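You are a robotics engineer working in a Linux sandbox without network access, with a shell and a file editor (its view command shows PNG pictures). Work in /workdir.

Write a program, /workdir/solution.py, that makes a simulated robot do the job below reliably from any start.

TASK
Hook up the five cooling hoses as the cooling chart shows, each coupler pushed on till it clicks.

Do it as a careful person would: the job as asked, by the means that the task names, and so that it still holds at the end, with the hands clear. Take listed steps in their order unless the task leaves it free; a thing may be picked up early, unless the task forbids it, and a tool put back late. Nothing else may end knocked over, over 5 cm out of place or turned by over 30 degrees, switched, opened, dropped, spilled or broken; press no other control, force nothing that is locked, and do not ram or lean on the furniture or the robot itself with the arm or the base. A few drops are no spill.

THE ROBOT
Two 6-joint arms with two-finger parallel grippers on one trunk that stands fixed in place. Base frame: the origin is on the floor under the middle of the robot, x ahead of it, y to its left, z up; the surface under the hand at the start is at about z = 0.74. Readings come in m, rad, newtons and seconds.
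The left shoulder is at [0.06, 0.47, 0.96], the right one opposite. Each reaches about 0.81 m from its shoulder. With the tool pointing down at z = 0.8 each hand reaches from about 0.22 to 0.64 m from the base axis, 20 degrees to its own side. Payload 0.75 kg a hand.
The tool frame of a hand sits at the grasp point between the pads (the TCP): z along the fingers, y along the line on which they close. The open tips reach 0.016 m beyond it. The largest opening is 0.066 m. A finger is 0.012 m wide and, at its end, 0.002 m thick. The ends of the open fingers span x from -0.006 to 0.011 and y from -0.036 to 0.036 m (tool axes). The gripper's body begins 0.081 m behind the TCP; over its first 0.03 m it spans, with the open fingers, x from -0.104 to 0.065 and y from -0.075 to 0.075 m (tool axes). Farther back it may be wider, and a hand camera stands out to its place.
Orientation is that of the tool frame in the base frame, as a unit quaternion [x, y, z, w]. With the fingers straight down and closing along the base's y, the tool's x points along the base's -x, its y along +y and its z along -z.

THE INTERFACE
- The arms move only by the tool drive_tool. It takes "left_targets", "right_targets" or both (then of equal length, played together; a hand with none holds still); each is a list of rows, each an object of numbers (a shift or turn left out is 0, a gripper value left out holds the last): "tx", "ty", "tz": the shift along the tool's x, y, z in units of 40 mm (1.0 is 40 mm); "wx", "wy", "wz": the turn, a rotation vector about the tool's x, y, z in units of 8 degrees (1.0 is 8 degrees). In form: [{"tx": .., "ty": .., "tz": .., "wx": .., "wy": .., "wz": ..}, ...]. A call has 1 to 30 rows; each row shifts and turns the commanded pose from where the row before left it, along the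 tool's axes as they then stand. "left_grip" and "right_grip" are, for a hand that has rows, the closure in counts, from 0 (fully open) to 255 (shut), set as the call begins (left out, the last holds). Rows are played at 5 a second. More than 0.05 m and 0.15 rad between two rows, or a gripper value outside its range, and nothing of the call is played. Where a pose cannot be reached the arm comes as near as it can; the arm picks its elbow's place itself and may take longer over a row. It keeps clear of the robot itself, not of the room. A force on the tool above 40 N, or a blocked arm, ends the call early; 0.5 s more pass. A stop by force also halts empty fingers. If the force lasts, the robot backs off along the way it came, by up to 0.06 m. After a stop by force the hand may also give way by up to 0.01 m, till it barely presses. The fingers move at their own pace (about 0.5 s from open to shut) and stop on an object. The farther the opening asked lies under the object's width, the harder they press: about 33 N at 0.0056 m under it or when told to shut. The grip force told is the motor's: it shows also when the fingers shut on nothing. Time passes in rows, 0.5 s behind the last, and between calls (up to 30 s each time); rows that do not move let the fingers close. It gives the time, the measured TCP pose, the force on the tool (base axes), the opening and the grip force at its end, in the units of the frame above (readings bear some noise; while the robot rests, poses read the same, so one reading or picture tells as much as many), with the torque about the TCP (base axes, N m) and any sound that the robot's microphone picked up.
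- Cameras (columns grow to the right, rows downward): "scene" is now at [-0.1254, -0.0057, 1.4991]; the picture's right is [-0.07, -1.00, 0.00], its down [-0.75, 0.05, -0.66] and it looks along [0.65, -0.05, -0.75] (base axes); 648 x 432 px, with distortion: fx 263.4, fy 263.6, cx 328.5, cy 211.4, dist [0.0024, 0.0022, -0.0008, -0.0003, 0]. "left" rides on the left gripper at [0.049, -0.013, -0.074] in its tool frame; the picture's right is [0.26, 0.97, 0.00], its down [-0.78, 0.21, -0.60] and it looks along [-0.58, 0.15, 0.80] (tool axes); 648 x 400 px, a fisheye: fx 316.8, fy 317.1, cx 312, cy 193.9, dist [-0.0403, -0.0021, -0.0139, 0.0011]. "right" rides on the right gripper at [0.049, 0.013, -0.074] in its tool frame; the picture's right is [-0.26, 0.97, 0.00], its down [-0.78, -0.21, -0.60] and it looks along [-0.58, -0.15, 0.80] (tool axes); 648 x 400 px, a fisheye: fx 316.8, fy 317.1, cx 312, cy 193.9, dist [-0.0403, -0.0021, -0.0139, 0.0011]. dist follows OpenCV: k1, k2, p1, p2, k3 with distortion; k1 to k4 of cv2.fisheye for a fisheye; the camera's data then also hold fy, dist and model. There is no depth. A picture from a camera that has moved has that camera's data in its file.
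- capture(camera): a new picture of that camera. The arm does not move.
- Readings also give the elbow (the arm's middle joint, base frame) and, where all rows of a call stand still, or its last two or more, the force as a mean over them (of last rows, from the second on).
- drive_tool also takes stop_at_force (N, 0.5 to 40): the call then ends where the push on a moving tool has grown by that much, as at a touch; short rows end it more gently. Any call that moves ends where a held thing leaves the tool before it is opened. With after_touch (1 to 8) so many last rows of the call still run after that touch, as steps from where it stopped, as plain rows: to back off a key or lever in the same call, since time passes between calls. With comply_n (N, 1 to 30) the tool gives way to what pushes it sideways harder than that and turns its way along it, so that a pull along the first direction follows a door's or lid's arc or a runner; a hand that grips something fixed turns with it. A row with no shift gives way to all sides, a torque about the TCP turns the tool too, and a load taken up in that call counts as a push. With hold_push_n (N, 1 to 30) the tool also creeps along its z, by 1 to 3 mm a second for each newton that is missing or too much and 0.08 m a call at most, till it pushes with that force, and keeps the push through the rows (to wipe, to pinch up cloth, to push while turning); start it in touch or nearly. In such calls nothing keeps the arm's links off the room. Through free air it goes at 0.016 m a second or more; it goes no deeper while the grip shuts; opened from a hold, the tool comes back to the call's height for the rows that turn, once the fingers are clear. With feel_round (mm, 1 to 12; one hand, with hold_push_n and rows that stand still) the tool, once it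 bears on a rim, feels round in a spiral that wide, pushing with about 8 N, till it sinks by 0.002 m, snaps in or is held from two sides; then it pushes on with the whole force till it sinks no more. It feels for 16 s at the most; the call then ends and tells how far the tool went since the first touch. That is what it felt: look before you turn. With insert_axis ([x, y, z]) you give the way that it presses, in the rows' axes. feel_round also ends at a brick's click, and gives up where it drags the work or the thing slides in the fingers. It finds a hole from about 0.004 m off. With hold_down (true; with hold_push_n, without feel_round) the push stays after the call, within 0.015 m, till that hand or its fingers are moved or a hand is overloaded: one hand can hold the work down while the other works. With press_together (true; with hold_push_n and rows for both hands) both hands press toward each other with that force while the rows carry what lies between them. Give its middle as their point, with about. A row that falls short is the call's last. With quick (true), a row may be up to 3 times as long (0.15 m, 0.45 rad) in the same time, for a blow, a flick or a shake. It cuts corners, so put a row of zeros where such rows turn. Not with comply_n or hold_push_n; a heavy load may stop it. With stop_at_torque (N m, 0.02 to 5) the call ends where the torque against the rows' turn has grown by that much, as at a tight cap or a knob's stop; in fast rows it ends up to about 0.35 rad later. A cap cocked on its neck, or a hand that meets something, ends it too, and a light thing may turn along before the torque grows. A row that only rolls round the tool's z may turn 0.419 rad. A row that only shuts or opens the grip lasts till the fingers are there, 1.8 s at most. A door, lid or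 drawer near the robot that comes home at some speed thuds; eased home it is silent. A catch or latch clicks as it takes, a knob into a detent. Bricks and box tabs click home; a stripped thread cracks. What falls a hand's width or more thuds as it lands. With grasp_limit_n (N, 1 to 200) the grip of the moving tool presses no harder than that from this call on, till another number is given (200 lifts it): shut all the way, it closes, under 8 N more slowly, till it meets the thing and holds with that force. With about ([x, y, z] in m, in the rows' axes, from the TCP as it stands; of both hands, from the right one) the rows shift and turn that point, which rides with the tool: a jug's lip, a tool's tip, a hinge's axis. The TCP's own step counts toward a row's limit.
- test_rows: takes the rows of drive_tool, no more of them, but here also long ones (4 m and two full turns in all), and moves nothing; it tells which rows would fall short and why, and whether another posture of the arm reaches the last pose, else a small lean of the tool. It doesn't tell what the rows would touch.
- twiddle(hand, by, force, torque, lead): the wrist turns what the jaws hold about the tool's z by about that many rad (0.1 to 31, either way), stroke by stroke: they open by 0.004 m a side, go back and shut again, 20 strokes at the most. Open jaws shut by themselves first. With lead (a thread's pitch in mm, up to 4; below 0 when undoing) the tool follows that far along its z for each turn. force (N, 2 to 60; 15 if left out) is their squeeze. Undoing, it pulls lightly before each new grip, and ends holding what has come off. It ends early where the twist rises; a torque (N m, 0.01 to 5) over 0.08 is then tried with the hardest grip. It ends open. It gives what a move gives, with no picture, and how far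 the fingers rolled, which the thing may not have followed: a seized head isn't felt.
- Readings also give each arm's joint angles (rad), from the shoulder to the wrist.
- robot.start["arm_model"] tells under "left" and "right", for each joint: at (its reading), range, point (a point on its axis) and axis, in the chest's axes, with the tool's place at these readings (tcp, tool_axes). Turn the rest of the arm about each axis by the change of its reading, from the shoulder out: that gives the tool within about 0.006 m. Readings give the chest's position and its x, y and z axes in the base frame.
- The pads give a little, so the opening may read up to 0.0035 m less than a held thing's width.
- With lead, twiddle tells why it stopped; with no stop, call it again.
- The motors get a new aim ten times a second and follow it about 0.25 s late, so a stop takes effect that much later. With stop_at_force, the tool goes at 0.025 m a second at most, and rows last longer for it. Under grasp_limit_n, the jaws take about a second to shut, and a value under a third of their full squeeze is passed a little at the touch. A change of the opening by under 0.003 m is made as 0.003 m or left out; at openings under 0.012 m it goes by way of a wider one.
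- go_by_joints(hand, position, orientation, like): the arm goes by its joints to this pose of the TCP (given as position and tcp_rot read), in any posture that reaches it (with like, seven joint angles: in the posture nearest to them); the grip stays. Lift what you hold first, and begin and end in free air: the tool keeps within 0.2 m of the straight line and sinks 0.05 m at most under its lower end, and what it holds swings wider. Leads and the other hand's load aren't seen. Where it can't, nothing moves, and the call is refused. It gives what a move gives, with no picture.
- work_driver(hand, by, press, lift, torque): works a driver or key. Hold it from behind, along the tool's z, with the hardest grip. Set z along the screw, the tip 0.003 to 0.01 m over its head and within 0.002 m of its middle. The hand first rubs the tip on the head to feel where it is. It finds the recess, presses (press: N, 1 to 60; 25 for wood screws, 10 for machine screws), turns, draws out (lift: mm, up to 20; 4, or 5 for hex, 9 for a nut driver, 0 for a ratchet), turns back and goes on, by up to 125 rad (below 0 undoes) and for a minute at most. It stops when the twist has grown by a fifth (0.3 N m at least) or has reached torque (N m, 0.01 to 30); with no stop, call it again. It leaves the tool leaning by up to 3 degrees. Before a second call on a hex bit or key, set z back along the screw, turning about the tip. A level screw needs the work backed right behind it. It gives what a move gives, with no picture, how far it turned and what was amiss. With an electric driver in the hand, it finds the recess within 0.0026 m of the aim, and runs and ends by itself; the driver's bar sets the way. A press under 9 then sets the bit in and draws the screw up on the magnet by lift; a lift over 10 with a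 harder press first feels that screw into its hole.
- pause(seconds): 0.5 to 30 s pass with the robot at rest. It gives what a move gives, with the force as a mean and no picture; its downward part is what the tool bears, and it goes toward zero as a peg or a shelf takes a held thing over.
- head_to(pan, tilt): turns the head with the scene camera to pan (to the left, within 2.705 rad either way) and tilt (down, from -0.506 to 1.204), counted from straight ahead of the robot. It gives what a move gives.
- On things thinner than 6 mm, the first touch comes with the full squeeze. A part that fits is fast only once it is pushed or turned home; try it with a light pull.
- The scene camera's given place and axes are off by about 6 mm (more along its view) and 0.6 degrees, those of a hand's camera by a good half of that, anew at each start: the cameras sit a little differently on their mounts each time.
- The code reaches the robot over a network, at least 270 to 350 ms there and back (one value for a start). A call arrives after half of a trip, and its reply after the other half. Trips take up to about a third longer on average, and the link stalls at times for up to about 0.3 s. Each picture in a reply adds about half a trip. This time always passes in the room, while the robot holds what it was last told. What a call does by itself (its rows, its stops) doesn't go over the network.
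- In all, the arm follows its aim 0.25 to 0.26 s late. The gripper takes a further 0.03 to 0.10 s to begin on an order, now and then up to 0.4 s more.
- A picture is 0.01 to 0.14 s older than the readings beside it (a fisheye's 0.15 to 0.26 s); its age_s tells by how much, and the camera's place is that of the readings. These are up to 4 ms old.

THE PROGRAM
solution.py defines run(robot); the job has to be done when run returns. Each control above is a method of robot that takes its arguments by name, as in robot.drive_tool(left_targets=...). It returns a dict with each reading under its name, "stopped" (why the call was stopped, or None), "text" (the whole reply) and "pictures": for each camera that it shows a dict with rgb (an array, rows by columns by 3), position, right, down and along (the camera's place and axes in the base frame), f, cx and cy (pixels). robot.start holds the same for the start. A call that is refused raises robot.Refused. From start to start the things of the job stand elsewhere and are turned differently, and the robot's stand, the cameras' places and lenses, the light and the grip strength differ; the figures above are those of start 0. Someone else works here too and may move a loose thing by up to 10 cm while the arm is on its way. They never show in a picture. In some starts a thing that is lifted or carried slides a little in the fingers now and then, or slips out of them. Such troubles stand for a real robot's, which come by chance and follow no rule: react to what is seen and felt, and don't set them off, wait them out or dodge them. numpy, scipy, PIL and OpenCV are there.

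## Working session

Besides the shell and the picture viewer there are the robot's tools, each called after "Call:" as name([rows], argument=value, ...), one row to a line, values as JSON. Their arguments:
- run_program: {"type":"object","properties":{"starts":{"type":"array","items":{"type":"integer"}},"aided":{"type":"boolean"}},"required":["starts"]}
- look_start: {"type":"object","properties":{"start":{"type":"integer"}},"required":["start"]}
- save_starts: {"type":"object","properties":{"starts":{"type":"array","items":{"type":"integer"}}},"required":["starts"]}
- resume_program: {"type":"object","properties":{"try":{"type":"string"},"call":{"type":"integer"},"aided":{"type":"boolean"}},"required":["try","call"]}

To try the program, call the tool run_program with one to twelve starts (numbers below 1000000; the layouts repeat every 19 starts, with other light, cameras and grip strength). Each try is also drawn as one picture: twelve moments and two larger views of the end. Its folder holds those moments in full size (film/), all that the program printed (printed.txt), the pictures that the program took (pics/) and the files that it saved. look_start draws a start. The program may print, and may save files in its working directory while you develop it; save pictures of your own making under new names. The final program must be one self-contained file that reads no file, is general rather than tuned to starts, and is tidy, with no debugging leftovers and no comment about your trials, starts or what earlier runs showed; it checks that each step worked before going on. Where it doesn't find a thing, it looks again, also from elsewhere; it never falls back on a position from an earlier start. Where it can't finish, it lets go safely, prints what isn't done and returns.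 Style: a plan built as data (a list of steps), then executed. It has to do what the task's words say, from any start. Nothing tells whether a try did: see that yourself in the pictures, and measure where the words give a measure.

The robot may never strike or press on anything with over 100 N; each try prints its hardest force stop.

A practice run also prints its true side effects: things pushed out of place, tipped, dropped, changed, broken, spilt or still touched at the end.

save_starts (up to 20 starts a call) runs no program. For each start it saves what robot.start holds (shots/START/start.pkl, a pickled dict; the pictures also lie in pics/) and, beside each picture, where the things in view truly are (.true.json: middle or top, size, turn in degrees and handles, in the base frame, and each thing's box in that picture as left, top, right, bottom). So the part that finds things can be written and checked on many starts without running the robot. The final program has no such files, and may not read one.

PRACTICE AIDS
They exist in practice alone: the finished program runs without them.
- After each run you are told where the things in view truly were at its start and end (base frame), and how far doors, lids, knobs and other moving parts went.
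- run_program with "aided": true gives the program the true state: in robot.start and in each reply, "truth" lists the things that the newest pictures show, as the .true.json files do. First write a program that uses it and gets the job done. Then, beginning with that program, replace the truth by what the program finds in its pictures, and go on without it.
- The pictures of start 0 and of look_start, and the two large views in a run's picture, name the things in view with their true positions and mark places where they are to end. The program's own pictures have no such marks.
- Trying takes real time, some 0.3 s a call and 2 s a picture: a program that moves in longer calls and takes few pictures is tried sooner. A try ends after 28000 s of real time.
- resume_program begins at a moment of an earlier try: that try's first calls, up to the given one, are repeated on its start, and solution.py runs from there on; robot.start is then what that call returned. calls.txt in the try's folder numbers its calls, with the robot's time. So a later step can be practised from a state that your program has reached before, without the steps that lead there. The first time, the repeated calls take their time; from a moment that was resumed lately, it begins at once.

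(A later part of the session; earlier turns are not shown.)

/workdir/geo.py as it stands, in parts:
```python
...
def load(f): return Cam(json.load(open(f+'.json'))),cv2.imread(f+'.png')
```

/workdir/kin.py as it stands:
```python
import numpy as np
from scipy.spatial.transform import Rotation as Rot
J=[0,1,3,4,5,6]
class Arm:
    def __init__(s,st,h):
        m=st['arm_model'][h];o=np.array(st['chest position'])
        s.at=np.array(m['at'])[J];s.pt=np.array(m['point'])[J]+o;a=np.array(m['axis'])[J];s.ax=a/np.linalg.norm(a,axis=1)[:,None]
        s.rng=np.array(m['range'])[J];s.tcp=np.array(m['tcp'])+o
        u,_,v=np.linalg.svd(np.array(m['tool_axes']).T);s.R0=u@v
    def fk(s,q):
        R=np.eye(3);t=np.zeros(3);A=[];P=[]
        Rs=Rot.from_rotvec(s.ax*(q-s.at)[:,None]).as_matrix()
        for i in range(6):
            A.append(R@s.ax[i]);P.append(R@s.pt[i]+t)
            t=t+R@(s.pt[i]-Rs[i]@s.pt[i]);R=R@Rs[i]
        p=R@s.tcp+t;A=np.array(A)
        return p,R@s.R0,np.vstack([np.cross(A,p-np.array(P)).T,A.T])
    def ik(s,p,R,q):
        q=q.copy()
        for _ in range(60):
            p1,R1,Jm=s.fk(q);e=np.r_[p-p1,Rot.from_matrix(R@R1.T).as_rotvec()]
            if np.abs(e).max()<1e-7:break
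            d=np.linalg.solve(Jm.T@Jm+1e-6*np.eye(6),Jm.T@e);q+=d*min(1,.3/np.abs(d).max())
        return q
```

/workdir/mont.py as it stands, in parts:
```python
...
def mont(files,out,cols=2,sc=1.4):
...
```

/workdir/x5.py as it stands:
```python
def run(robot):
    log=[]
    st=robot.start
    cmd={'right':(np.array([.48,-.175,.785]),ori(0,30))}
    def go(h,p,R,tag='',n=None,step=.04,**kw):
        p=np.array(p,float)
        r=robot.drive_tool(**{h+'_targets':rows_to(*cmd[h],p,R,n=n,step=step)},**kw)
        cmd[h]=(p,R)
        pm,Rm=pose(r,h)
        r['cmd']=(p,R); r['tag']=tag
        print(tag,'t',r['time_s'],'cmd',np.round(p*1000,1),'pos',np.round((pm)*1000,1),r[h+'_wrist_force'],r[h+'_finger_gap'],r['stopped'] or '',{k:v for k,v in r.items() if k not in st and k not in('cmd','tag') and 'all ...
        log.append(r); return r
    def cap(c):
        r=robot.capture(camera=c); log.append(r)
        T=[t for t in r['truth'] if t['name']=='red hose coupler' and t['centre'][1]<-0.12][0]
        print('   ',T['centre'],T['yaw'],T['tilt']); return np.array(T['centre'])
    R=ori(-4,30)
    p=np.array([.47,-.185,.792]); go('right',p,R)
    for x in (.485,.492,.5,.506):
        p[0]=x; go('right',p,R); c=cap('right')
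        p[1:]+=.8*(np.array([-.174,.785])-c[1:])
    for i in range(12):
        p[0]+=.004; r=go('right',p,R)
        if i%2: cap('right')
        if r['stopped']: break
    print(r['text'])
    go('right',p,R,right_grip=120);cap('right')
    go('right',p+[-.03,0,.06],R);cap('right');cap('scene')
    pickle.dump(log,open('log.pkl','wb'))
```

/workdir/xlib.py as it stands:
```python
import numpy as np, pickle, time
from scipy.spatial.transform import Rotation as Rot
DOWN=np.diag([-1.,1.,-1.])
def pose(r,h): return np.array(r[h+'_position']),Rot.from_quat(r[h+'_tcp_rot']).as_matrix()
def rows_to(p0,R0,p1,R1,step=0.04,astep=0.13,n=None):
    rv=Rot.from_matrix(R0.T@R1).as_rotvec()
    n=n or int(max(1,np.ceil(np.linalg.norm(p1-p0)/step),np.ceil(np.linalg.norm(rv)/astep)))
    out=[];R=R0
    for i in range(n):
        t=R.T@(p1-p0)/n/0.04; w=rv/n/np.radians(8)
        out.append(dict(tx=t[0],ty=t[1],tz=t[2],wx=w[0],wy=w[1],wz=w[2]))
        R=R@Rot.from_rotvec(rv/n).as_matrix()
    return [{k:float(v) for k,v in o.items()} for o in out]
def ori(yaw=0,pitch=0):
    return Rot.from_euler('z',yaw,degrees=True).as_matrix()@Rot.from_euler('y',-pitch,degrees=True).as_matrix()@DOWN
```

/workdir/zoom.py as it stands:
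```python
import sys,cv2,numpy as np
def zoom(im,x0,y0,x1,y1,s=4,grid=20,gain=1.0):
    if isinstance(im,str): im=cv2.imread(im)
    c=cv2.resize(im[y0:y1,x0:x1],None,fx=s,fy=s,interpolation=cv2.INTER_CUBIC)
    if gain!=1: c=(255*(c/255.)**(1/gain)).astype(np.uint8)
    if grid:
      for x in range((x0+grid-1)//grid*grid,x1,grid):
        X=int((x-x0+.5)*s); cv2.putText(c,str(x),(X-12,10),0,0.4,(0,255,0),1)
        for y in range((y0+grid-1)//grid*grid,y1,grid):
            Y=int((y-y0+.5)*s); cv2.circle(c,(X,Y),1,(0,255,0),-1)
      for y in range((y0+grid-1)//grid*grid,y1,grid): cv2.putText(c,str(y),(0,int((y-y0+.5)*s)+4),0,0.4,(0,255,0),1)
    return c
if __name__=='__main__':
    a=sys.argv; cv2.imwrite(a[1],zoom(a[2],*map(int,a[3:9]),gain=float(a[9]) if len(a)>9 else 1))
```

Call:
resume_program(try="runs/007_start14", call=17, aided=true)

```text
start 14: the program ran to its end; ended at 46 s after 32 calls; force stops 0; side effects: none; picture: runs/008_start14/film.png
truly, at the start (base frame, m): blue hose middle [0.373, 0.421, 0.746]; blue hose coupler middle [0.5, 0.418, 0.75], turned -117.0 degrees; blue hose coupler middle [0.451, 0.322, 0.75], turned -117.0 degrees; blue hose middle [0.356, 0.048, 0.746]; blue hose coupler middle [0.469, 0.105, 0.75], turned -89.0 degrees; blue hose coupler middle [0.472, -0.003, 0.75], turned -89.0 degrees; black hose middle [0.367, -0.308, 0.746]; black hose coupler middle [0.468, -0.233, 0.75], turned -79.0 degrees; black hose coupler middle [0.489, -0.339, 0.75], turned -79.0 degrees; red hose middle [0.332, 0.205, 0.746]; red hose coupler middle [0.44, 0.27, 0.75], turned -84.0 degrees; red hose coupler middle [0.451, 0.163, 0.75], turned -84.0 degrees; red hose middle [0.365, -0.113, 0.746]; red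 hose coupler middle [0.485, -0.075, 0.75], turned -98.0 degrees; red hose coupler middle [0.471, -0.182, 0.75], turned -98.0 degrees
truly, at the end (base frame, m): blue hose middle [0.373, 0.421, 0.746]; blue hose coupler middle [0.5, 0.418, 0.75], turned -117.0 degrees; blue hose coupler middle [0.451, 0.322, 0.75], turned -117.0 degrees; blue hose middle [0.356, 0.048, 0.746]; blue hose coupler middle [0.469, 0.105, 0.75], turned -89.0 degrees; blue hose coupler middle [0.472, -0.003, 0.75], turned -89.0 degrees; black hose middle [0.367, -0.308, 0.746]; black hose coupler middle [0.468, -0.233, 0.75], turned -79.0 degrees; black hose coupler middle [0.489, -0.339, 0.75], turned -79.0 degrees; red hose middle [0.332, 0.205, 0.746]; red hose coupler middle [0.44, 0.27, 0.75], turned -84.0 degrees; red hose coupler middle [0.451, 0.163, 0.75], turned -84.0 degrees; red hose middle [0.374, -0.125, 0.746]; red hose coupler middle [0.486, -0.075, 0.75], turned -95.0 degrees; red hose coupler middle [0.491, -0.175, 0.75], turned -89.0 degrees; cooling chart middle [0.853, -0.023, 0.873], turned -94.0 degrees
, 1.8] 0.0  {} [([0.491, -0.175, 0.75], -89.0, 90)]
    [0.491, -0.175, 0.75] -89.0 90
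 t 32.1 cmd [ 526.  -183.4  848. ] pos [ 512.2 -180.1  822.3] [-8.4, -6.4, 1.2] 0.0  {} [([0.491, -0.175, 0.75], -89.0, 90)]
 t 33.1 cmd [ 530.  -183.4  848. ] pos [ 515.7 -179.7  822.4] [-9.2, -6.0, 1.4] 0.0  {} [([0.491, -0.175, 0.75], -89.0, 90)]
    [0.491, -0.175, 0.75] -89.0 90
 t 34.8 cmd [ 534.  -183.4  848. ] pos [ 520.2 -180.2  823.1] [-9.0, -7.0, 2.5] 0.0  {} [([0.491, -0.175, 0.75], -89.0, 90)]
 t 35.8 cmd [ 538.  -183.4  848. ] pos [ 524.  -180.2  822.5] [-9.0, -6.6, 2.2] 0.0  {} [([0.491, -0.175, 0.75], -89.0, 90)]
    [0.491, -0.175, 0.75] -89.0 90
 t 37.4 cmd [ 542.  -183.4  848. ] pos [ 528.  -180.1  822.1] [-8.0, -5.8, 2.1] 0.0  {} [([0.491, -0.175, 0.75], -89.0, 90)]
 t 38.4 cmd [ 546.  -183.4  848. ] pos [ 532.3 -179.9  822.5] [-9.4, -7.5, 1.1] 0.0  {} [([0.491, -0.175, 0.75], -89.0, 90)]
    [0.491, -0.175, 0.75] -89.0 90
 t 40.0 cmd [ 550.  -183.4  848. ] pos [ 536.6 -179.6  822.7] [-9.6, -6.0, 1.7] 0.0  {} [([0.491, -0.175, 0.75], -89.0, 90)]
 t 41.2 cmd [ 554.  -183.4  848. ] pos [ 541.5 -180.7  822.9] [-9.3, -6.7, 0.9] 0.0  {} [([0.491, -0.175, 0.75], -89.0, 90)]
    [0.491, -0.175, 0.75] -89.0 90
time_s: 41.2
left_position: [0.3008, 0.5002, 1.0466]
left_tcp_rot: [0.001, 1.0, -0.009, -0.003]
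left_wrist_force: [0.6, 0.0, 0.8]
left_wrist_torque: [0.04, 0.04, 0.01]
left_finger_gap: 0.066
left_gripper_force: 0.1
left_joint angles: [-0.138, -0.379, 0.0, 1.998, 0.016, 1.531, -0.141]
left_elbow: [0.0049, 0.462, 1.2608]
right_position: [0.5415, -0.1807, 0.8229]
right_tcp_rot: [0.031, 0.967, -0.007, 0.252]
right_wrist_force: [-9.3, -6.7, 0.9]
right_wrist_torque: [0.06, -0.09, 0.01]
right_finger_gap: 0.0
right_gripper_force: 25.4
right_joint angles: [0.656, 0.667, 0.0, 1.475, -0.539, 0.675, 1.089]
right_elbow: [0.2441, -0.3281, 1.159]
right joints allow a turn about the tool's z of: [1.92, -4.014]
chest position: [0.0, -0.0002, 0.96]
chest axes: [[1.0, 0.0, 0.0], [0.0, 1.0, 0.0], [0.0, 0.0, 1.0]]
head pan, tilt: [0.14, 0.824]
 t 42.9 cmd [ 554.  -183.4  848. ] pos [ 542.3 -180.7  823.2] [-4.9, -4.0, 2.6] 0.035  {'left_mean force': [1.31, -0.01, 0.21], 'right_mean force': [-5.74, -3.67, 2.02]} [([0.491, -0.175, 0.75], -89.0, 90)]
    [0.491, -0.175, 0.75] -89.0 90
 t 44.6 cmd [ 524.  -183.4  908. ] pos [ 518.2 -181.5  874.5] [8.8, 6.9, -2.0] 0.035  {} [([0.491, -0.175, 0.75], -89.0, 90)]
    [0.491, -0.175, 0.75] -89.0 90
    [0.491, -0.175, 0.75] -89.0 90
```

```bash
cd /workdir; head -12 runs/008_start14/printed.txt | cut -c1-330
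```

```text
 t 19.0 cmd [ 470. -185.  792.] pos [ 469.9 -186.5  783.8] [8.2, 7.1, -6.0] 0.0206  {} [([0.476, -0.178, 0.777], -90.0, 89)]
 t 20.0 cmd [ 485. -185.  792.] pos [ 479.8 -182.6  792.2] [-6.9, -5.7, 2.0] 0.0206  {} [([0.486, -0.174, 0.785], -90.0, 90)]
    [0.486, -0.174, 0.785] -90.0 89
 t 21.6 cmd [ 492. -185.  792.] pos [ 486.8 -181.9  791.9] [-7.7, -5.7, 1.1] 0.0206  {} [([0.493, -0.174, 0.785], -90.0, 89)]
    [0.493, -0.174, 0.785] -90.0 89
 t 23.1 cmd [ 500. -185.  792.] pos [ 495.8 -182.3  792.7] [-7.6, -5.6, 2.7] 0.022  {} [([0.498, -0.174, 0.766], -89.0, 98)]
    [0.491, -0.175, 0.75] -89.0 90
 t 24.9 cmd [ 506.  -184.2  820. ] pos [ 495.6 -183.4  792.9] [-2.6, -1.8, 0.7] 0.0 stopped in row 1 (right hand): the held thing left the tool; the commanded pose is now the measured one {'stopped in row 1 (right hand)': 'the held thing left the tool; the commanded pose is now the measured one'} [([0.491, -0.175, 0.75], -89.0, 
    [0.491, -0.175, 0.75] -89.0 90
 t 26.8 cmd [ 510.  -183.4  848. ] pos [ 495.2 -183.9  809.9] [1.3, 2.4, -4.8] 0.0  {} [([0.491, -0.175, 0.75], -89.0, 90)]
 t 27.9 cmd [ 514.  -183.4  848. ] pos [ 498.5 -182.4  813.4] [-3.1, -3.1, -3.8] 0.0  {} [([0.491, -0.175, 0.75], -89.0, 90)]
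    [0.491, -0.175, 0.75] -89.0 90
```

```bash
cd /workdir; python - <<'E'
s=open('x5.py').read()
a=s.index("    R=ori(-4,30)")
s=s[:a]+'''    R=ori(-4,30)
    cmd['right']=pose(st,'right')
    go('right',[.475,-.186,.785],R,right_grip=100)
    go('right',[.490,-.186,.765],R); cap('right')
    go('right',[.492,-.186,.750],R); cap('right')
    go('right',[.492,-.186,.750],R,right_grip=255); cap('right')
    p=np.array([.47,-.185,.792]); go('right',p,R)
    for x in (.485,.495,.506):
        p[0]=x; go('right',p,R); c=cap('right')
        p[1:]+=.8*(np.array([-.174,.785])-c[1:])
    for i in range(12):
        p[0]+=.004; r=go('right',p,R)
        if i%2: cap('right')
        if r['stopped']: break
    go('right',p,R,right_grip=120);cap('right')
    go('right',p+[-.03,0,.06],R);cap('right');cap('scene')
    pickle.dump(log,open('log.pkl','wb'))
'''
open('x5.py','w').write(s)
E
cat xlib.py x5.py > solution.py; cat runs/008_start14/calls.txt | sed -n 22,28p
```

```text
22 21.9 s capture
23 23.1 s drive_tool
24 23.5 s capture
25 24.9 s drive_tool
26 25.3 s capture
27 26.8 s drive_tool
28 27.9 s drive_tool
```

Call:
resume_program(try="runs/008_start14", call=25, aided=true)

```text
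start 14: the program ran to its end; ended at 58 s after 37 calls; force stops 0; side effects: none; picture: runs/009_start14/film.png
truly, at the start (base frame, m): blue hose middle [0.373, 0.421, 0.746]; blue hose coupler middle [0.5, 0.418, 0.75], turned -117.0 degrees; blue hose coupler middle [0.451, 0.322, 0.75], turned -117.0 degrees; blue hose middle [0.356, 0.048, 0.746]; blue hose coupler middle [0.469, 0.105, 0.75], turned -89.0 degrees; blue hose coupler middle [0.472, -0.003, 0.75], turned -89.0 degrees; black hose middle [0.367, -0.308, 0.746]; black hose coupler middle [0.468, -0.233, 0.75], turned -79.0 degrees; black hose coupler middle [0.489, -0.339, 0.75], turned -79.0 degrees; red hose middle [0.332, 0.205, 0.746]; red hose coupler middle [0.44, 0.27, 0.75], turned -84.0 degrees; red hose coupler middle [0.451, 0.163, 0.75], turned -84.0 degrees; red hose middle [0.365, -0.113, 0.746]; red hose coupler middle [0.485, -0.075, 0.75], turned -98.0 degrees; red hose coupler middle [0.471, -0.182, 0.75], turned -98.0 degrees
truly, at the end (base frame, m): blue hose middle [0.373, 0.421, 0.746]; blue hose coupler middle [0.5, 0.418, 0.75], turned -117.0 degrees; blue hose coupler middle [0.451, 0.322, 0.75], turned -117.0 degrees; blue hose middle [0.356, 0.048, 0.746]; blue hose coupler middle [0.469, 0.105, 0.75], turned -89.0 degrees; blue hose coupler middle [0.472, -0.003, 0.75], turned -89.0 degrees; black hose middle [0.367, -0.308, 0.746]; black hose coupler middle [0.468, -0.233, 0.75], turned -79.0 degrees; black hose coupler middle [0.489, -0.339, 0.75], turned -79.0 degrees; red hose middle [0.332, 0.205, 0.746]; red hose coupler middle [0.44, 0.27, 0.75], turned -84.0 degrees; red hose coupler middle [0.451, 0.163, 0.75], turned -84.0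 degrees; red hose middle [0.391, -0.134, 0.752]; red hose coupler middle [0.486, -0.075, 0.75], turned -91.0 degrees; red hose coupler middle [0.52, -0.174, 0.783], turned -88.0 degrees; cooling chart middle [0.853, -0.023, 0.873], turned -94.0 degrees
.8 -183.9  792.7] [-7.8, -5.4, 2.6] 0.0206  {} [([0.492, -0.176, 0.786], -90.0, 90)]
    [0.493, -0.175, 0.786] -90.0 90
 t 37.1 cmd [ 506.  -183.4  788.8] pos [ 502.  -182.4  791.5] [-8.1, -6.5, 1.8] 0.0206  {} [([0.504, -0.174, 0.784], -90.0, 90)]
    [0.504, -0.173, 0.784] -90.0 90
 t 38.7 cmd [ 510.  -184.2  789.6] pos [ 505.2 -182.6  791.7] [-8.5, -6.2, 1.7] 0.0206  {} [([0.507, -0.174, 0.785], -90.0, 90)]
 t 39.8 cmd [ 514.  -184.2  789.6] pos [ 510.2 -182.6  791.9] [-8.4, -6.0, 2.1] 0.0206  {} [([0.512, -0.174, 0.785], -90.0, 90)]
    [0.512, -0.174, 0.785] -90.0 90
 t 41.5 cmd [ 518.  -184.2  789.6] pos [ 514.1 -182.8  791.6] [-9.9, -6.9, 3.1] 0.0204  {} [([0.516, -0.175, 0.784], -90.0, 91)]
 t 42.6 cmd [ 522.  -184.2  789.6] pos [ 515.7 -182.2  791. ] [-13.8, -8.7, 5.3] 0.0204  {} [([0.517, -0.174, 0.784], -91.0, 92)]
    [0.517, -0.174, 0.784] -91.0 92
 t 44.2 cmd [ 526.  -184.2  789.6] pos [ 517.  -182.   789.5] [-16.3, -10.4, 5.5] 0.0204  {} [([0.518, -0.174, 0.782], -92.0, 97)]
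 t 45.3 cmd [ 530.  -184.2  789.6] pos [ 519.7 -181.9  786.6] [-16.3, -9.4, 4.0] 0.0182  {} [([0.52, -0.174, 0.783], -89.0, 96)]
    [0.52, -0.174, 0.783] -89.0 96
 t 46.9 cmd [ 534.  -184.2  789.6] pos [ 520.1 -181.7  786.3] [-23.5, -14.4, 6.3] 0.018  {} [([0.52, -0.174, 0.783], -89.0, 97)]
 t 48.0 cmd [ 538.  -184.2  789.6] pos [ 521.5 -181.6  785.5] [-28.5, -15.2, 10.3] 0.0184  {} [([0.52, -0.174, 0.782], -88.0, 99)]
    [0.52, -0.174, 0.782] -88.0 100
 t 49.5 cmd [ 542.  -184.2  789.6] pos [ 525.2 -181.8  783.6] [-28.5, -16.3, 9.9] 0.018  {} [([0.52, -0.174, 0.781], -88.0, 100)]
 t 50.6 cmd [ 546.  -184.2  789.6] pos [ 527.1 -181.8  783. ] [-30.4, -17.3, 10.3] 0.0178  {} [([0.521, -0.174, 0.781], -87.0, 101)]
    [0.52, -0.174, 0.782] -87.0 99
 t 52.1 cmd [ 550.  -184.2  789.6] pos [ 533.3 -182.4  779.7] [-25.5, -15.1, 5.4] 0.0154  {} [([0.52, -0.174, 0.782], -87.0, 99)]
 t 53.1 cmd [ 554.  -184.2  789.6] pos [ 536.  -182.6  778.9] [-27.4, -14.8, 4.4] 0.0152  {} [([0.52, -0.174, 0.782], -87.0, 99)]
    [0.52, -0.174, 0.782] -87.0 99
 t 55.1 cmd [ 554.  -184.2  789.6] pos [ 543.1 -180.4  782.8] [-11.5, -4.4, 1.8] 0.034  {'left_mean force': [0.65, -0.06, 0.46], 'right_mean force': [-16.38, -8.81, 2.61]} [([0.52, -0.174, 0.783], -88.0, 97)]
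    [0.52, -0.174, 0.783] -88.0 97
 t 56.9 cmd [ 524.  -184.2  849.6] pos [ 526.8 -183.6  842.9] [8.2, 6.5, -4.6] 0.0346  {} [([0.52, -0.174, 0.783], -88.0, 97)]
    [0.52, -0.174, 0.783] -88.0 97
    [0.52, -0.174, 0.783] -88.0 97
```

```bash
cd /workdir; grep -il "click" runs/009_start14/*; python -c "
import pickle
L=pickle.load(open('runs/009_start14/log.pkl','rb'))
for r in L:
    for l in r['text'].split('\n'):
        if not any(l.startswith(k) for k in ('left','right_','time','chest','head','right joints','taken')): print(r['time_s'],l)
from zoom import *;from mont import mont;import glob
F=sorted(glob.glob('runs/009_start14/pics/*right.png'))
mont([zoom(f,200,80,450,330,2,0,1.3) for f in (F[-8],F[-7],F[-6],F[-4],F[-2],F[-1])],'v/a.png',3,1)
"; head -12 runs/009_start14/printed.txt | cut -c1-200
```

```text
 t 26.5 cmd [ 475. -186.  785.] pos [ 475.9 -187.8  778.7] [8.0, 7.2, -5.4] 0.04  {} [([0.491, -0.175, 0.75], -89.0, 90)]
 t 27.6 cmd [ 490. -186.  765.] pos [ 486.7 -184.5  767.5] [-6.0, -4.9, 3.7] 0.04  {} [([0.491, -0.175, 0.75], -89.0, 90)]
    [0.491, -0.175, 0.75] -89.0 90
 t 29.2 cmd [ 492. -186.  750.] pos [ 488.9 -183.1  756.7] [-7.9, -6.1, 6.5] 0.0396  {} [([0.491, -0.175, 0.75], -89.0, 90)]
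    [0.491, -0.175, 0.75] -89.0 90
 t 30.9 cmd [ 492. -186.  750.] pos [ 490.8 -181.2  756.7] [-5.0, -2.6, 6.7] 0.0206  {'left_mean force': [2.03, -0.06, 1.3], 'right_mean force': [-7.07, -4.69, 7.59]} [([0.492, -0.172, 0.75], -89.0, 9
    [0.492, -0.172, 0.75] -89.0 90
 t 32.9 cmd [ 470. -185.  792.] pos [ 471.9 -186.1  786.4] [6.8, 6.7, -5.8] 0.0206  {} [([0.473, -0.178, 0.779], -90.0, 90)]
 t 34.0 cmd [ 485. -185.  792.] pos [ 480.8 -183.6  793.9] [-6.8, -4.5, 1.8] 0.0206  {} [([0.483, -0.175, 0.787], -89.0, 90)]
    [0.483, -0.175, 0.788] -89.0 90
 t 35.5 cmd [ 495.  -184.2  789.6] pos [ 490.8 -183.9  792.7] [-7.8, -5.4, 2.6] 0.0206  {} [([0.492, -0.176, 0.786], -90.0, 90)]
    [0.493, -0.175, 0.786] -90.0 90grep: runs/009_start14/film: Is a directory
grep: runs/009_start14/pics: Is a directory
```

View /workdir/v/a.png

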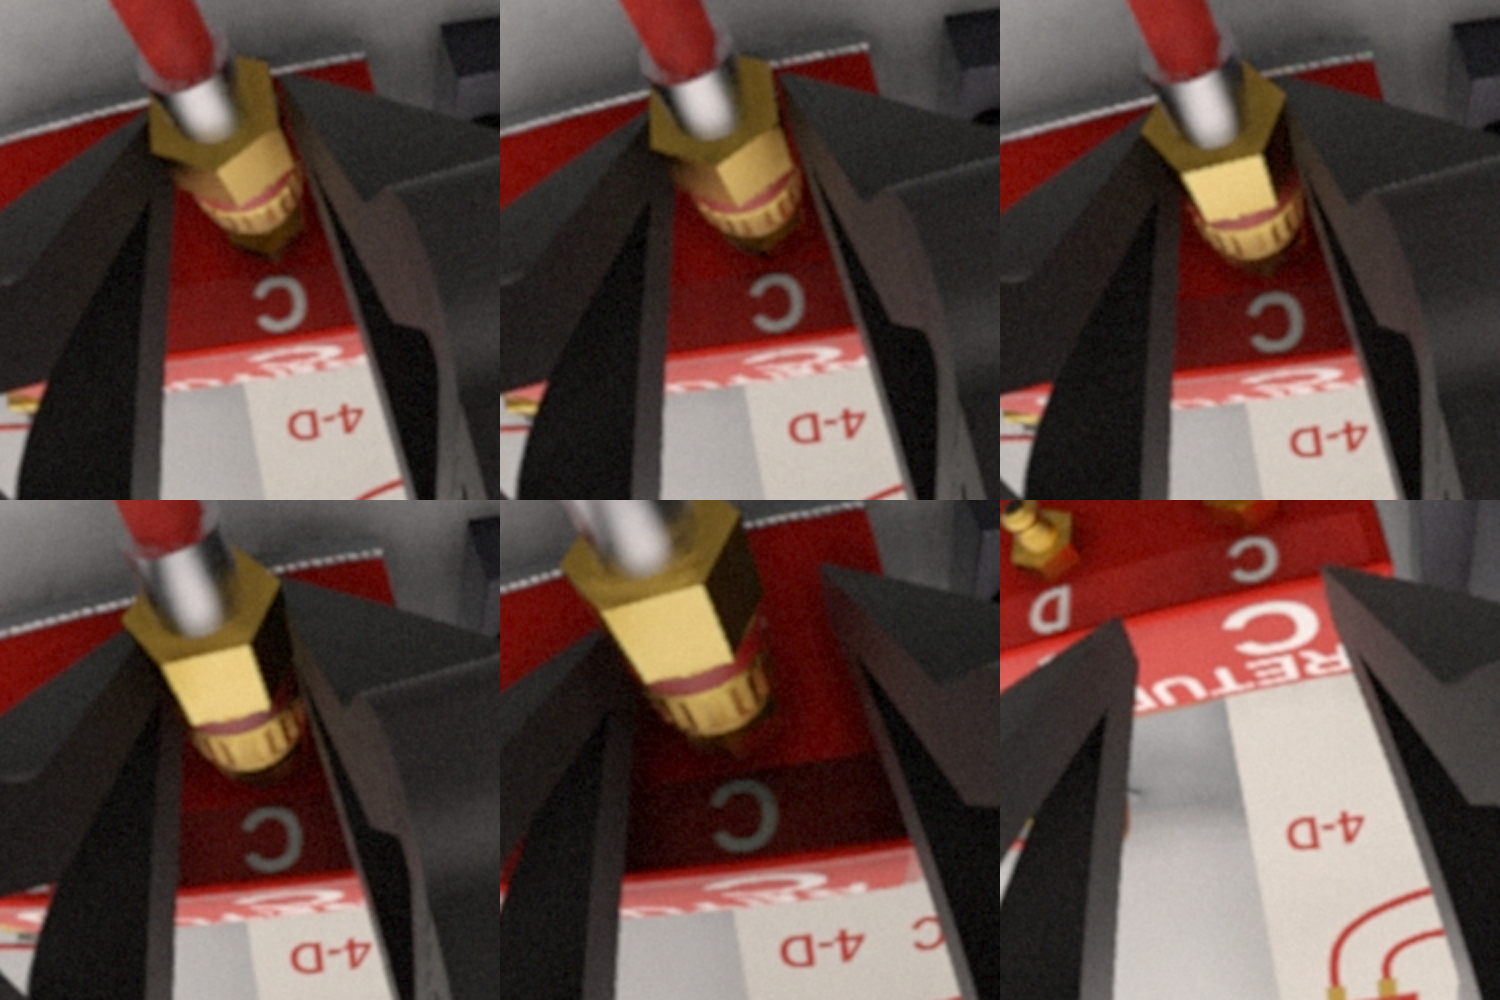

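View /workdir/runs/009_start14/film.png

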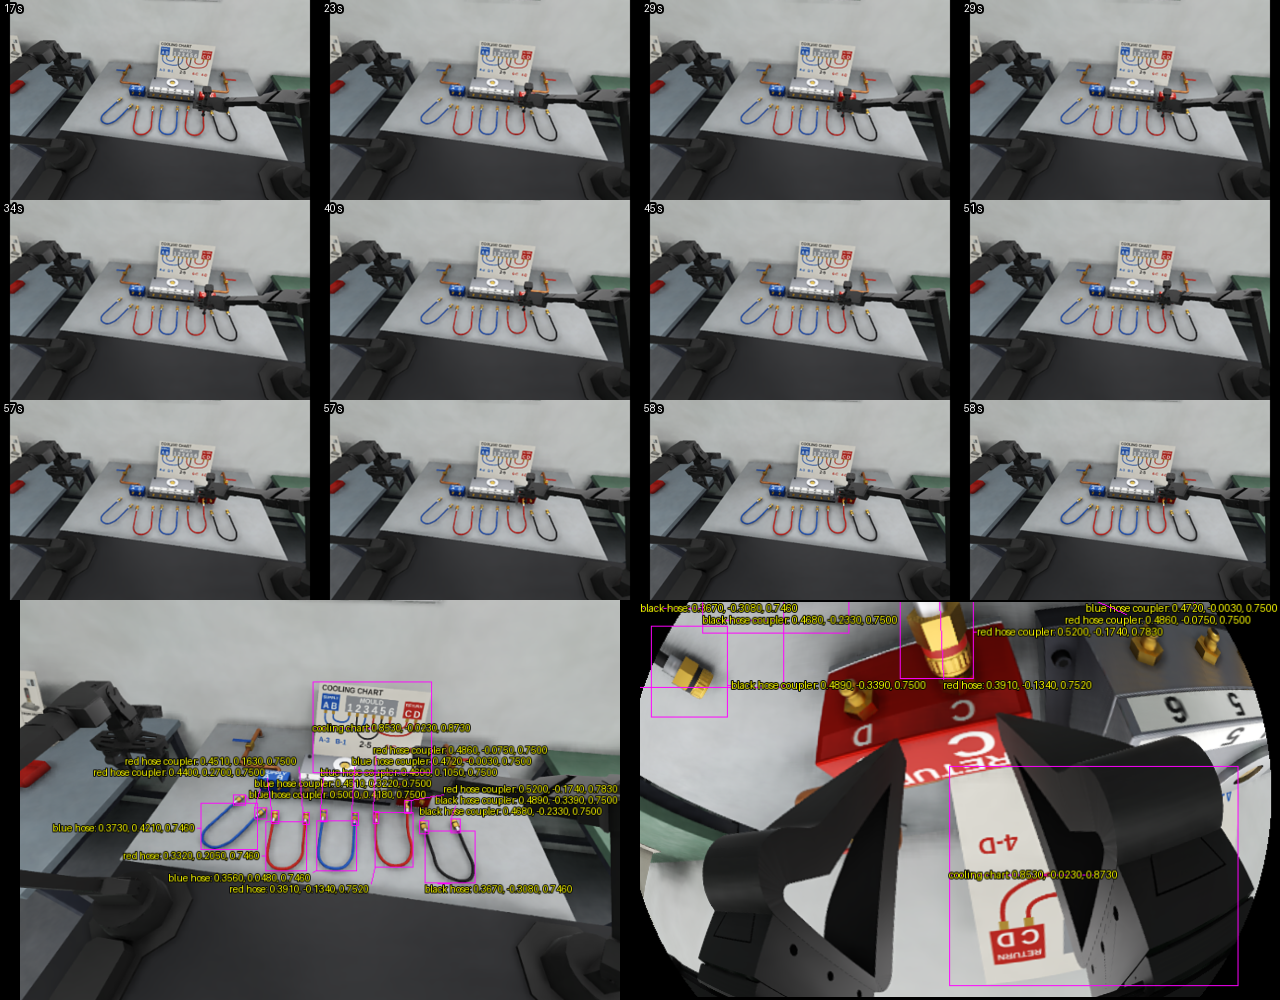

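```bash
cd /workdir
cat > t4.py <<'E'
from kin import *
from xlib import *
from scipy.optimize import least_squares
st=pickle.load(open('shots/14/start.pkl','rb'));A=Arm(st,'right')
L=[]
for f in ('003','005','006','007','009'):
    L+=[r for r in pickle.load(open(f'runs/{f}_start14/log.pkl','rb')) if 'cmd' in r and r['cmd'][0][1]<0.1]
np.set_printoptions(linewidth=200,suppress=True,precision=2)
D=[]
for r in L:
    qr=np.array(r['right_joint angles'])[J];q=A.ik(*pose(r,'right'),qr);qc=A.ik(*r['cmd'],qr)
    D.append((qc-qr,A.fk(qr)[2],np.r_[r['right_wrist_force'],r['right_wrist_torque']],q-qr))
print(len(D),'ik-read',np.mean([d[3] for d in D],0)*1e3,np.std([d[3] for d in D],0)*1e3)
for mode in ('lam',):
  def res(x):
    out=[]
    for dq,Jm,F,_ in D:
        tau=-(x[:6]*(dq-x[7:13]*1e-3));W=np.diag([1,1,1,x[6],x[6],x[6]])
        M=(W@Jm).T; f=W@np.linalg.solve(M.T@M+x[13]**2*np.eye(6),M.T@tau)
        out+=list((f-F)*[1,1,1,10,10,10])
    return np.array(out)
  s=least_squares(res,np.r_[200,300,300,30,50,20,.05,np.zeros(6),.02],loss='soft_l1',x_scale=np.r_[np.ones(6)*50,.05,np.ones(6),.01])
  print(s.x,np.sqrt(np.mean(s.fun.reshape(-1,6)**2,0)),np.std([d[2] for d in D],0))
for r,d in list(zip(L,D))[-16:]: print(d[0]*1e3,d[2])
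E
python t4.py
```

```text
103 ik-read [ 0.31  0.5  -1.27  0.44  0.61 -0.27] [0.68 0.97 1.62 1.67 1.71 1.77]
[     0.02    140.      377.31    287.42    125.03   4209.57      0.   144169.67     13.16     -4.18    -37.09     42.32      2.97      0.11] [2.93 4.02 2.31 1.21 0.87 0.61] [9.35 8.94 5.14 0.13 0.09 0.05]
[ -6.18  14.74 -19.03  12.17   2.38 -14.91] [-7.8  -5.4   2.6   0.11 -0.07 -0.01]
[ -6.78  14.05 -17.66  11.38   3.58 -15.17] [-8.1  -6.5   1.8   0.08 -0.08  0.03]
[ -8.78  12.59 -18.42  11.29   3.48 -16.44] [-8.5  -6.2   1.7   0.09 -0.08  0.03]
[ -7.36  12.27 -13.95   9.44   4.85 -12.68] [-8.4  -6.    2.1   0.08 -0.07 -0.02]
[ -7.87  11.04 -14.68   8.6    1.39 -11.86] [-9.9  -6.9   3.1   0.05 -0.09 -0.04]
[-11.3   11.93 -16.64   3.76  -3.89 -10.98] [-13.8   -8.7    5.3    0.08  -0.15   0.  ]
[-14.66  10.93 -20.83  -1.09  -7.98  -9.04] [-16.3  -10.4    5.5    0.1   -0.11  -0.02]
[-14.95   5.04 -19.24  -7.94 -10.89  -6.04] [-16.3   -9.4    4.     0.11  -0.01  -0.08]
[-20.16  10.28 -25.9   -8.81 -17.62  -8.97] [-23.5  -14.4    6.3    0.19  -0.13  -0.03]
[-23.31  11.63 -28.8  -13.7  -23.15  -8.82] [-28.5  -15.2   10.3    0.22  -0.03  -0.05]
[-23.4    8.11 -25.95 -15.62 -24.49  -5.59] [-28.5  -16.3    9.9    0.21   0.02  -0.02]
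[-26.41   7.73 -33.37 -13.56 -26.63  -6.29] [-30.4  -17.3   10.3    0.27  -0.03   0.06]
[-21.36  -1.52 -27.06 -12.54 -19.57  -4.9 ] [-25.5  -15.1    5.4    0.22  -0.14   0.07]
[-22.25   1.37 -31.03 -14.56 -21.3   -4.43] [-27.4  -14.8    4.4    0.31  -0.18   0.06]
[-17.25  -2.63 -13.03  -9.56 -14.3   -0.43] [-11.5   -4.4    1.8   -0.19   0.16   0.03]
[  3.01 -18.89   9.52   5.21   8.82  -8.49] [ 8.2   6.5  -4.6   0.06 -0.05 -0.03]
```

```bash
cd /workdir; cat > x6.py <<'E'
def run(robot):
    log=[]
    st=robot.start
    cmd={h:pose(st,h) for h in ('left','right')}
    def go(h,p,R,tag='',n=None,step=.04,**kw):
        p=np.array(p,float)
        z=dict(tx=0)
        r=robot.drive_tool(**{h+'_targets':rows_to(*cmd[h],p,R,n=n,step=step)+[z]*4},**kw)
        cmd[h]=(p,R)
        if r['stopped']: cmd[h]=pose(r,h); print(r['stopped'])
        r['cmd']=cmd[h]; r['tag']=tag
        log.append(r); return r
    go('left',[0.3,0.5,1.05],ori())
    R=ori(-30,30)
    go('right',[0.5,-0.46,0.9],R,right_grip=255)
    go('right',[0.55,-0.46,0.77],R)
    c=np.array([.55,-.46,.735])
    g=np.random.default_rng(0)
    go('right',c+[0,0,.01],R);go('right',c,R)
    for i in range(40):
        d=np.array([.012*np.sin(i*.9),.05*np.sin(i*.5),.008*np.sin(i*.37)])
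        go('right',c+d,R@Rot.from_rotvec(g.normal(0,.02,3)).as_matrix())
    go('right',[0.5,-0.46,0.9],R)
    pickle.dump(log,open('log.pkl','wb'))
E
cat xlib.py x6.py > solution.py
```

```text
(no output)
```

Call:
run_program(starts=[14])

```text
start 14: the program ran to its end; ended at 85 s after 46 calls; force stops 15, the hardest at 48 N; side effects: none; picture: runs/010_start14/film.png
truly, at the start (base frame, m): blue hose middle [0.373, 0.421, 0.746]; blue hose coupler middle [0.5, 0.418, 0.75], turned -117.0 degrees; blue hose coupler middle [0.451, 0.322, 0.75], turned -117.0 degrees; blue hose middle [0.356, 0.048, 0.746]; blue hose coupler middle [0.469, 0.105, 0.75], turned -89.0 degrees; blue hose coupler middle [0.472, -0.003, 0.75], turned -89.0 degrees; black hose middle [0.367, -0.308, 0.746]; black hose coupler middle [0.468, -0.233, 0.75], turned -79.0 degrees; black hose coupler middle [0.489, -0.339, 0.75], turned -79.0 degrees; red hose middle [0.332, 0.205, 0.746]; red hose coupler middle [0.44, 0.27, 0.75], turned -84.0 degrees; red hose coupler middle [0.451, 0.163, 0.75], turned -84.0 degrees; red hose middle [0.365, -0.113, 0.746]; red hose coupler middle [0.485, -0.075, 0.75], turned -98.0 degrees; red hose coupler middle [0.471, -0.182, 0.75], turned -98.0 degrees
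truly, at the end (base frame, m): blue hose middle [0.373, 0.421, 0.746]; blue hose coupler middle [0.5, 0.418, 0.75], turned -117.0 degrees; blue hose coupler middle [0.451, 0.322, 0.75], turned -117.0 degrees; blue hose middle [0.356, 0.048, 0.746]; blue hose coupler middle [0.469, 0.105, 0.75], turned -89.0 degrees; blue hose coupler middle [0.472, -0.003, 0.75], turned -89.0 degrees; black hose middle [0.367, -0.308, 0.746]; black hose coupler middle [0.468, -0.233, 0.75], turned -79.0 degrees; black hose coupler middle [0.489, -0.339, 0.75], turned -79.0 degrees; red hose middle [0.332, 0.205, 0.746]; red hose coupler middle [0.44, 0.27, 0.75], turned -84.0 degrees; red hose coupler middle [0.451, 0.163, 0.75], turned -84.0 degrees; red hose middle [0.365, -0.113, 0.746]; red hose coupler middle [0.485, -0.075, 0.75], turned -98.0 degrees; red hose coupler middle [0.471, -0.182, 0.75], turned -98.0 degrees
stopped in row 3 (right hand): the force on the tool passed its limit at 40 N (the readings are from after the stop); the commanded pose is now the measured one
stopped in row 3 (right hand): the force on the tool passed its limit at 40 N (the readings are from after the stop); the commanded pose is now the measured one
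stopped in row 3 (right hand): the force on the tool passed its limit at 43 N (the readings are from after the stop); the commanded pose is now the measured one
stopped in row 3 (right hand): the force on the tool passed its limit at 40 N (the readings are from after the stop); the commanded pose is now the measured one
stopped in row 4 (right hand): the force on the tool passed its limit at 40 N (the readings are from after the stop); the commanded pose is now the measured one
stopped in row 3 (right hand): the force on the tool passed its limit at 40 N (the readings are from after the stop); the commanded pose is now the measured one
stopped in row 4 (right hand): the force on the tool passed its limit at 42 N (the readings are from after the stop); the commanded pose is now the measured one
stopped in row 4 (right hand): the force on the tool passed its limit at 40 N (the readings are from after the stop); the commanded pose is now the measured one
stopped in row 3 (right hand): the force on the tool passed its limit at 41 N (the readings are from after the stop); the commanded pose is now the measured one
stopped in row 4 (right hand): the force on the tool passed its limit at 40 N (the readings are from after the stop); the commanded pose is now the measured one
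stopped in row 3 (right hand): the force on the tool passed its limit at 40 N (the readings are from after the stop); the commanded pose is now the measured one
stopped in row 3 (right hand): the force on the tool passed its limit at 46 N (the readings are from after the stop); the commanded pose is now the measured one
stopped in row 3 (right hand): the force on the tool passed its limit at 46 N (the readings are from after the stop); the commanded pose is now the measured one
stopped in row 4 (right hand): the force on the tool passed its limit at 48 N (the readings are from after the stop); the commanded pose is now the measured one
stopped in row 3 (right hand): the force on the tool passed its limit at 47 N (the readings are from after the stop); the commanded pose is now the measured one
```

```bash
cd /workdir; cat > t4.py <<'E'
from kin import *
from xlib import *
from scipy.optimize import least_squares
st=pickle.load(open('shots/14/start.pkl','rb'));A=Arm(st,'right')
L=pickle.load(open('runs/010_start14/log.pkl','rb'))[2:-1]
np.set_printoptions(linewidth=200,suppress=True,precision=2)
D=[]
for r in L:
    qr=np.array(r['right_joint angles'])[J];q=A.ik(*pose(r,'right'),qr);qc=A.ik(*r['cmd'],qr)
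    D.append((qc-qr,A.fk(qr)[2],np.r_[r['right_mean force'],r['right_wrist_torque']],q-qr))
for r,d in list(zip(L,D))[:24]: print(' '.join('%6.1f'%v for v in d[0]*1e3),'|',' '.join('%6.2f'%v for v in d[2]),'|',' '.join('%6.2f'%v for v in -d[1].T@d[2]),'|',np.round(pose(r,'right')[0]*1000))
dq=np.array([d[0] for d in D]);tau=np.array([-d[1].T@d[2] for d in D])
for j in range(6):
    k=np.polyfit(dq[:,j],tau[:,j],1);print(j,k,np.std(tau[:,j]),np.std(tau[:,j]-np.polyval(k,dq[:,j])))
E
python t4.py
```

```text
Traceback (most recent call last):
  File "/workdir/t4.py", line 10, in <module>
    D.append((qc-qr,A.fk(qr)[2],np.r_[r['right_mean force'],r['right_wrist_torque']],q-qr))
                                      ~^^^^^^^^^^^^^^^^^^^^
KeyError: 'right_mean force'
```

```bash
cd /workdir; sed -i "s/^np.set_printoptions/L=[r for r in L if 'right_mean force' in r]\nnp.set_printoptions/" t4.py; python t4.py
```

```text
  -7.2    0.7  -12.7  -28.6   10.5   15.4 |  -6.81  -0.43   3.98  -0.06   0.05  -0.01 |   0.11   0.54  -1.79  -0.17  -0.89   0.03 | [ 544. -454.  766.]
   1.2   -0.6   -0.1   -0.5    1.3    2.6 | -17.66  -0.17  17.43  -0.09  -0.04  -0.08 |  -0.10   4.86  -2.68  -0.32  -1.93  -0.04 | [ 546. -455.  756.]
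  -0.1    0.2    0.4    0.2    1.1    0.7 | -23.65   1.54  28.08  -0.02   0.07   0.17 |  -1.34   8.89  -2.21  -0.16  -1.96   0.17 | [ 550. -453.  756.]
   0.1   -0.6   -0.1   -0.8   -0.7    1.4 | -24.49   0.81  27.39   0.01  -0.08   0.00 |  -0.82   8.50  -2.64  -0.36  -2.20  -0.03 | [ 551. -453.  756.]
   1.5    0.6   -1.2    7.2    2.7   -4.7 | -30.49  -4.76  33.29  -0.09   0.16  -0.03 |   1.77   9.90  -3.98  -0.30  -4.12   0.06 | [ 556. -449.  756.]
   0.2    1.3   -1.4    2.7    1.1   -2.9 | -24.28  -7.46  25.00  -0.05   0.08   0.00 |   3.15   7.13  -3.70  -0.04  -4.19   0.04 | [ 560. -446.  756.]
  60.8   24.3   -0.5    5.5  -34.4   17.0 |  -2.07  -8.53  15.67  -0.55   0.32  -0.22 |   4.43   6.57   2.20   1.00  -2.48   0.15 | [ 560. -446.  755.]
  48.7   17.9   11.9   18.4   -9.2    0.7 |   9.34  -5.69   5.21  -0.35  -0.06  -0.15 |   3.27   4.20   4.66   0.98  -0.63   0.02 | [ 556. -439.  756.]
  21.5   17.1   18.8   11.9    4.7    2.7 |  11.80  -1.52   3.33  -0.04  -0.10   0.00 |   1.13   4.01   5.58   0.90   0.55  -0.00 | [ 551. -437.  756.]
 -26.0   22.8    9.1   17.3   13.0   -9.6 |   0.51   3.54   9.36  -0.08  -0.03  -0.05 |  -1.67   4.82   2.95   0.28   0.63  -0.01 | [ 551. -437.  756.]
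   0.6    0.1   -0.9    0.7    0.2   -0.4 | -20.88   9.50  26.77   0.03  -0.11  -0.01 |  -5.32   9.42  -0.48  -0.42  -0.09  -0.05 | [ 553. -439.  756.]
  -0.4   -0.2   -1.2    6.8   -1.8   -8.8 | -30.24  10.40  30.73  -0.07   0.09  -0.03 |  -6.01   9.54  -3.18  -0.74  -0.83   0.03 | [ 563. -443.  756.]
  -0.2   -0.1    2.3   -1.6   -2.2   -0.2 | -17.45   9.78  23.68   0.09  -0.01   0.12 |  -5.44   8.76   0.13  -0.22   0.61   0.05 | [ 567. -449.  756.]
 -99.9   47.2    8.4  -30.3    9.5   19.0 | -18.43  15.06  29.76   0.08   0.37  -0.05 |  -7.91  11.38   1.24  -0.31   1.50  -0.02 | [ 569. -454.  755.]
 -65.4   41.1   27.0   -9.5   28.7   12.1 |   1.29   9.92  13.92   0.32  -0.24   0.20 |  -5.21   7.83   5.17   0.29   2.42  -0.04 | [ 568. -455.  756.]
 -23.5   35.4   47.0  -24.0   10.5   34.3 |  14.79   4.30   9.63   0.10  -0.22   0.11 |  -2.08   8.18   9.08   0.99   1.91  -0.00 | [ 565. -457.  756.]
  20.9   46.2   19.4   12.3   -1.7   14.8 |   3.75  -3.80  15.41  -0.25  -0.18   0.15 |   1.80   8.38   5.43   1.27  -0.89   0.19 | [ 560. -456.  755.]
  48.9   51.5    1.6   12.9  -26.8    5.8 | -13.12  -9.52  25.48  -0.09   0.01   0.11 |   4.45   9.61   0.77   0.85  -3.20   0.13 | [ 562. -454.  755.]
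   1.2    1.3   -2.1    4.6    0.9   -3.9 | -23.48 -11.90  32.46  -0.03   0.08  -0.02 |   5.64  10.98  -1.58   0.51  -4.74   0.02 | [ 565. -453.  756.]
  -0.1   -0.0    0.4   -2.1    0.0    4.1 | -22.01 -11.30  29.01   0.00   0.03   0.02 |   5.26   9.58  -1.89   0.55  -4.59   0.02 | [ 565. -451.  755.]
  58.8   36.6    5.3   21.4  -20.6    6.2 |  -0.58  -7.46  17.46  -0.49   0.28  -0.24 |   4.00   8.02   3.59   1.04  -2.04   0.10 | [ 566. -452.  755.]
  27.2   25.2   21.5   -0.6    3.6   21.5 |  12.28  -2.06   5.71  -0.23  -0.03  -0.19 |   1.47   5.23   6.34   0.90   0.48  -0.06 | [ 560. -449.  756.]
 -13.4   18.9   24.0    6.7   16.3    7.3 |  11.67   3.72   4.10   0.12  -0.12   0.05 |  -1.67   4.62   6.20   0.73   1.56  -0.05 | [ 554. -452.  756.]
 -52.5   21.1   15.5   -8.3   26.2   19.1 |   4.27  10.15   5.62  -0.06   0.03  -0.04 |  -4.90   3.87   3.79   0.23   2.07   0.00 | [ 553. -455.  756.]
0 [76.81 -0.04] 4.163492166089413 2.6195124275289223
1 [-9.45  7.5 ] 2.4607965107097964 2.4558030193949465
2 [223.98  -0.47] 3.5295709956564107 1.7296770494326952
3 [18.33  0.34] 0.5734280651603588 0.4955258854816171
4 [97.44 -1.08] 2.1600617294794917 1.7182467702884823
5 [-0.29  0.03] 0.06600714651396389 0.06592194433138582
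```

```bash
cd /workdir; cat > t4.py <<'E'
from kin import *
from xlib import *
from scipy.optimize import least_squares
st=pickle.load(open('shots/14/start.pkl','rb'));A=Arm(st,'right')
L=pickle.load(open('runs/010_start14/log.pkl','rb'))[2:-1]
L=[r for r in L if 'right_mean force' in r and not r['stopped']]
np.set_printoptions(linewidth=200,suppress=True,precision=2)
D=[]
for r in L:
    qr=np.array(r['right_joint angles'])[J];q=A.ik(*pose(r,'right'),qr);qc=A.ik(*r['cmd'],qr)
    D.append((qc-q,A.fk(qr)[2],np.r_[r['right_wrist_force'],r['right_wrist_torque']],q-qr))
print(len(D))
for w in (0.0,.03,.1,1):
  def res(x):
    out=[]
    for dq,Jm,F,_ in D:
        tau=-(x[:6]*dq-x[6:12]);W=np.diag([1,1,1,w,w,w])
        M=(W@Jm).T; f=W@np.linalg.solve(M.T@M+1e-3*np.eye(6),M.T@tau)
        out+=list((f-F)*[1,1,1,5,5,5])
    return np.r_[out,x[6:12]*.5,(x[[3,5]]-30)/30]
  s=least_squares(res,np.r_[80,200,200,30,80,20,np.zeros(6)],loss='soft_l1',x_scale=np.r_[np.ones(6)*50,np.ones(6)])
  print(w,s.x,np.sqrt(np.mean(s.fun[:-8].reshape(-1,6)**2,0)),np.std([d[2] for d in D],0))
E
python t4.py
```

```text
28
0.0 [ 71.69 197.25 167.45 280.08 128.52  29.98  -0.08  -0.61   0.05  -4.15  -0.87  -0.  ] [3.05 1.39 2.23 1.09 0.82 0.6 ] [10.4   7.86  7.06  0.21  0.16  0.12]
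0.03 [ 75.48 195.26 160.03  46.03 105.5   45.44   0.13  -0.5   -0.87  -0.6    0.43   0.48] [3.87 1.05 2.44 1.33 0.93 1.05] [10.4   7.86  7.06  0.21  0.16  0.12]
0.1 [ 67.38 198.26 138.76  15.05  75.09   1.38   0.09  -0.44  -1.35  -0.44   0.27  -0.04] [4.54 1.43 2.51 3.18 1.93 2.34] [10.4   7.86  7.06  0.21  0.16  0.12]
1 [ 56.83 197.42 122.44  18.08  61.66 -11.52   0.11  -0.27  -1.42  -0.4    0.19  -0.2 ] [5.06 2.11 2.53 3.17 4.23 2.72] [10.4   7.86  7.06  0.21  0.16  0.12]
```

```bash
cd /workdir
grep -n "39.8\|40.1\|40.2\|41.5" runs/009_start14/calls.txt
cat > x7.py <<'E'
KP=np.array([78,200,190,40,90,25.])
def run(robot):
    log=[]
    st=robot.start
    A=Arm(st,'right')
    cmd={'right':(np.array([.514,-.1842,.7896]),ori(-4,30))}
    def go(h,p,R,tag='',n=None,step=.04,**kw):
        p=np.array(p,float)
        r=robot.drive_tool(**{h+'_targets':rows_to(*cmd[h],p,R,n=n,step=step)},**kw)
        cmd[h]=(p,R)
        if r['stopped']: cmd[h]=pose(r,h)
        pm,Rm=pose(r,h)
        r['cmd']=(p,R); r['tag']=tag
        print(tag,'cmd',np.round(p*1000),'pos',np.round((pm)*1000,1),np.round(np.degrees(Rot.from_matrix(Rm@ori(-4,30).T).as_rotvec()),1),r[h+'_wrist_force'],r[h+'_finger_gap'],r['stopped'] or '',{k:v for k,v in r.items() if k not in st and k not in('cmd','tag') and 'allow' not in k and 'mean' not in k},[(t['centre'],t['yaw'],t['tilt']) for t in r['truth'] if t['name']=='red hose coupler' and t['centre'][1]<-0.12] if 'truth' in r else '')
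        log.append(r); return r
    def cap(c):
        r=robot.capture(camera=c); log.append(r)
    p0,R0=pose(st,'right');qr=np.array(st['right_joint angles'])[J]
    q0=A.ik(p0,R0,qr);dq=A.ik(*cmd['right'],qr)-q0
    a=np.array([1,0,0.]);r=st
    for F in (0,0,2,4,6,8,10,12,14,16,18,20,22,24,12,0):
        s=pose(r,'right')[0][0]-p0[0]+(.002 if F<3 else .001)
        q=A.ik(p0+a*s,R0,q0);Jm=A.fk(q)[2]
        w=np.r_[a*F,np.cross([0,0,-.007],a*F)]
        p,R,_=A.fk(q+dq+Jm.T@w/KP)
        r=go('right',p,R,str(F),n=3)
        if r['stopped']: break
    cap('right')
    go('right',*cmd['right'],right_grip=120);cap('right')
    go('right',cmd['right'][0]+[-.03,0,.06],R);cap('right');cap('scene')
    pickle.dump(log,open('log.pkl','wb'))
E
cat xlib.py kin.py x7.py > solution.py
```

```text
41:41 39.8 s drive_tool
43:43 41.5 s drive_tool
```

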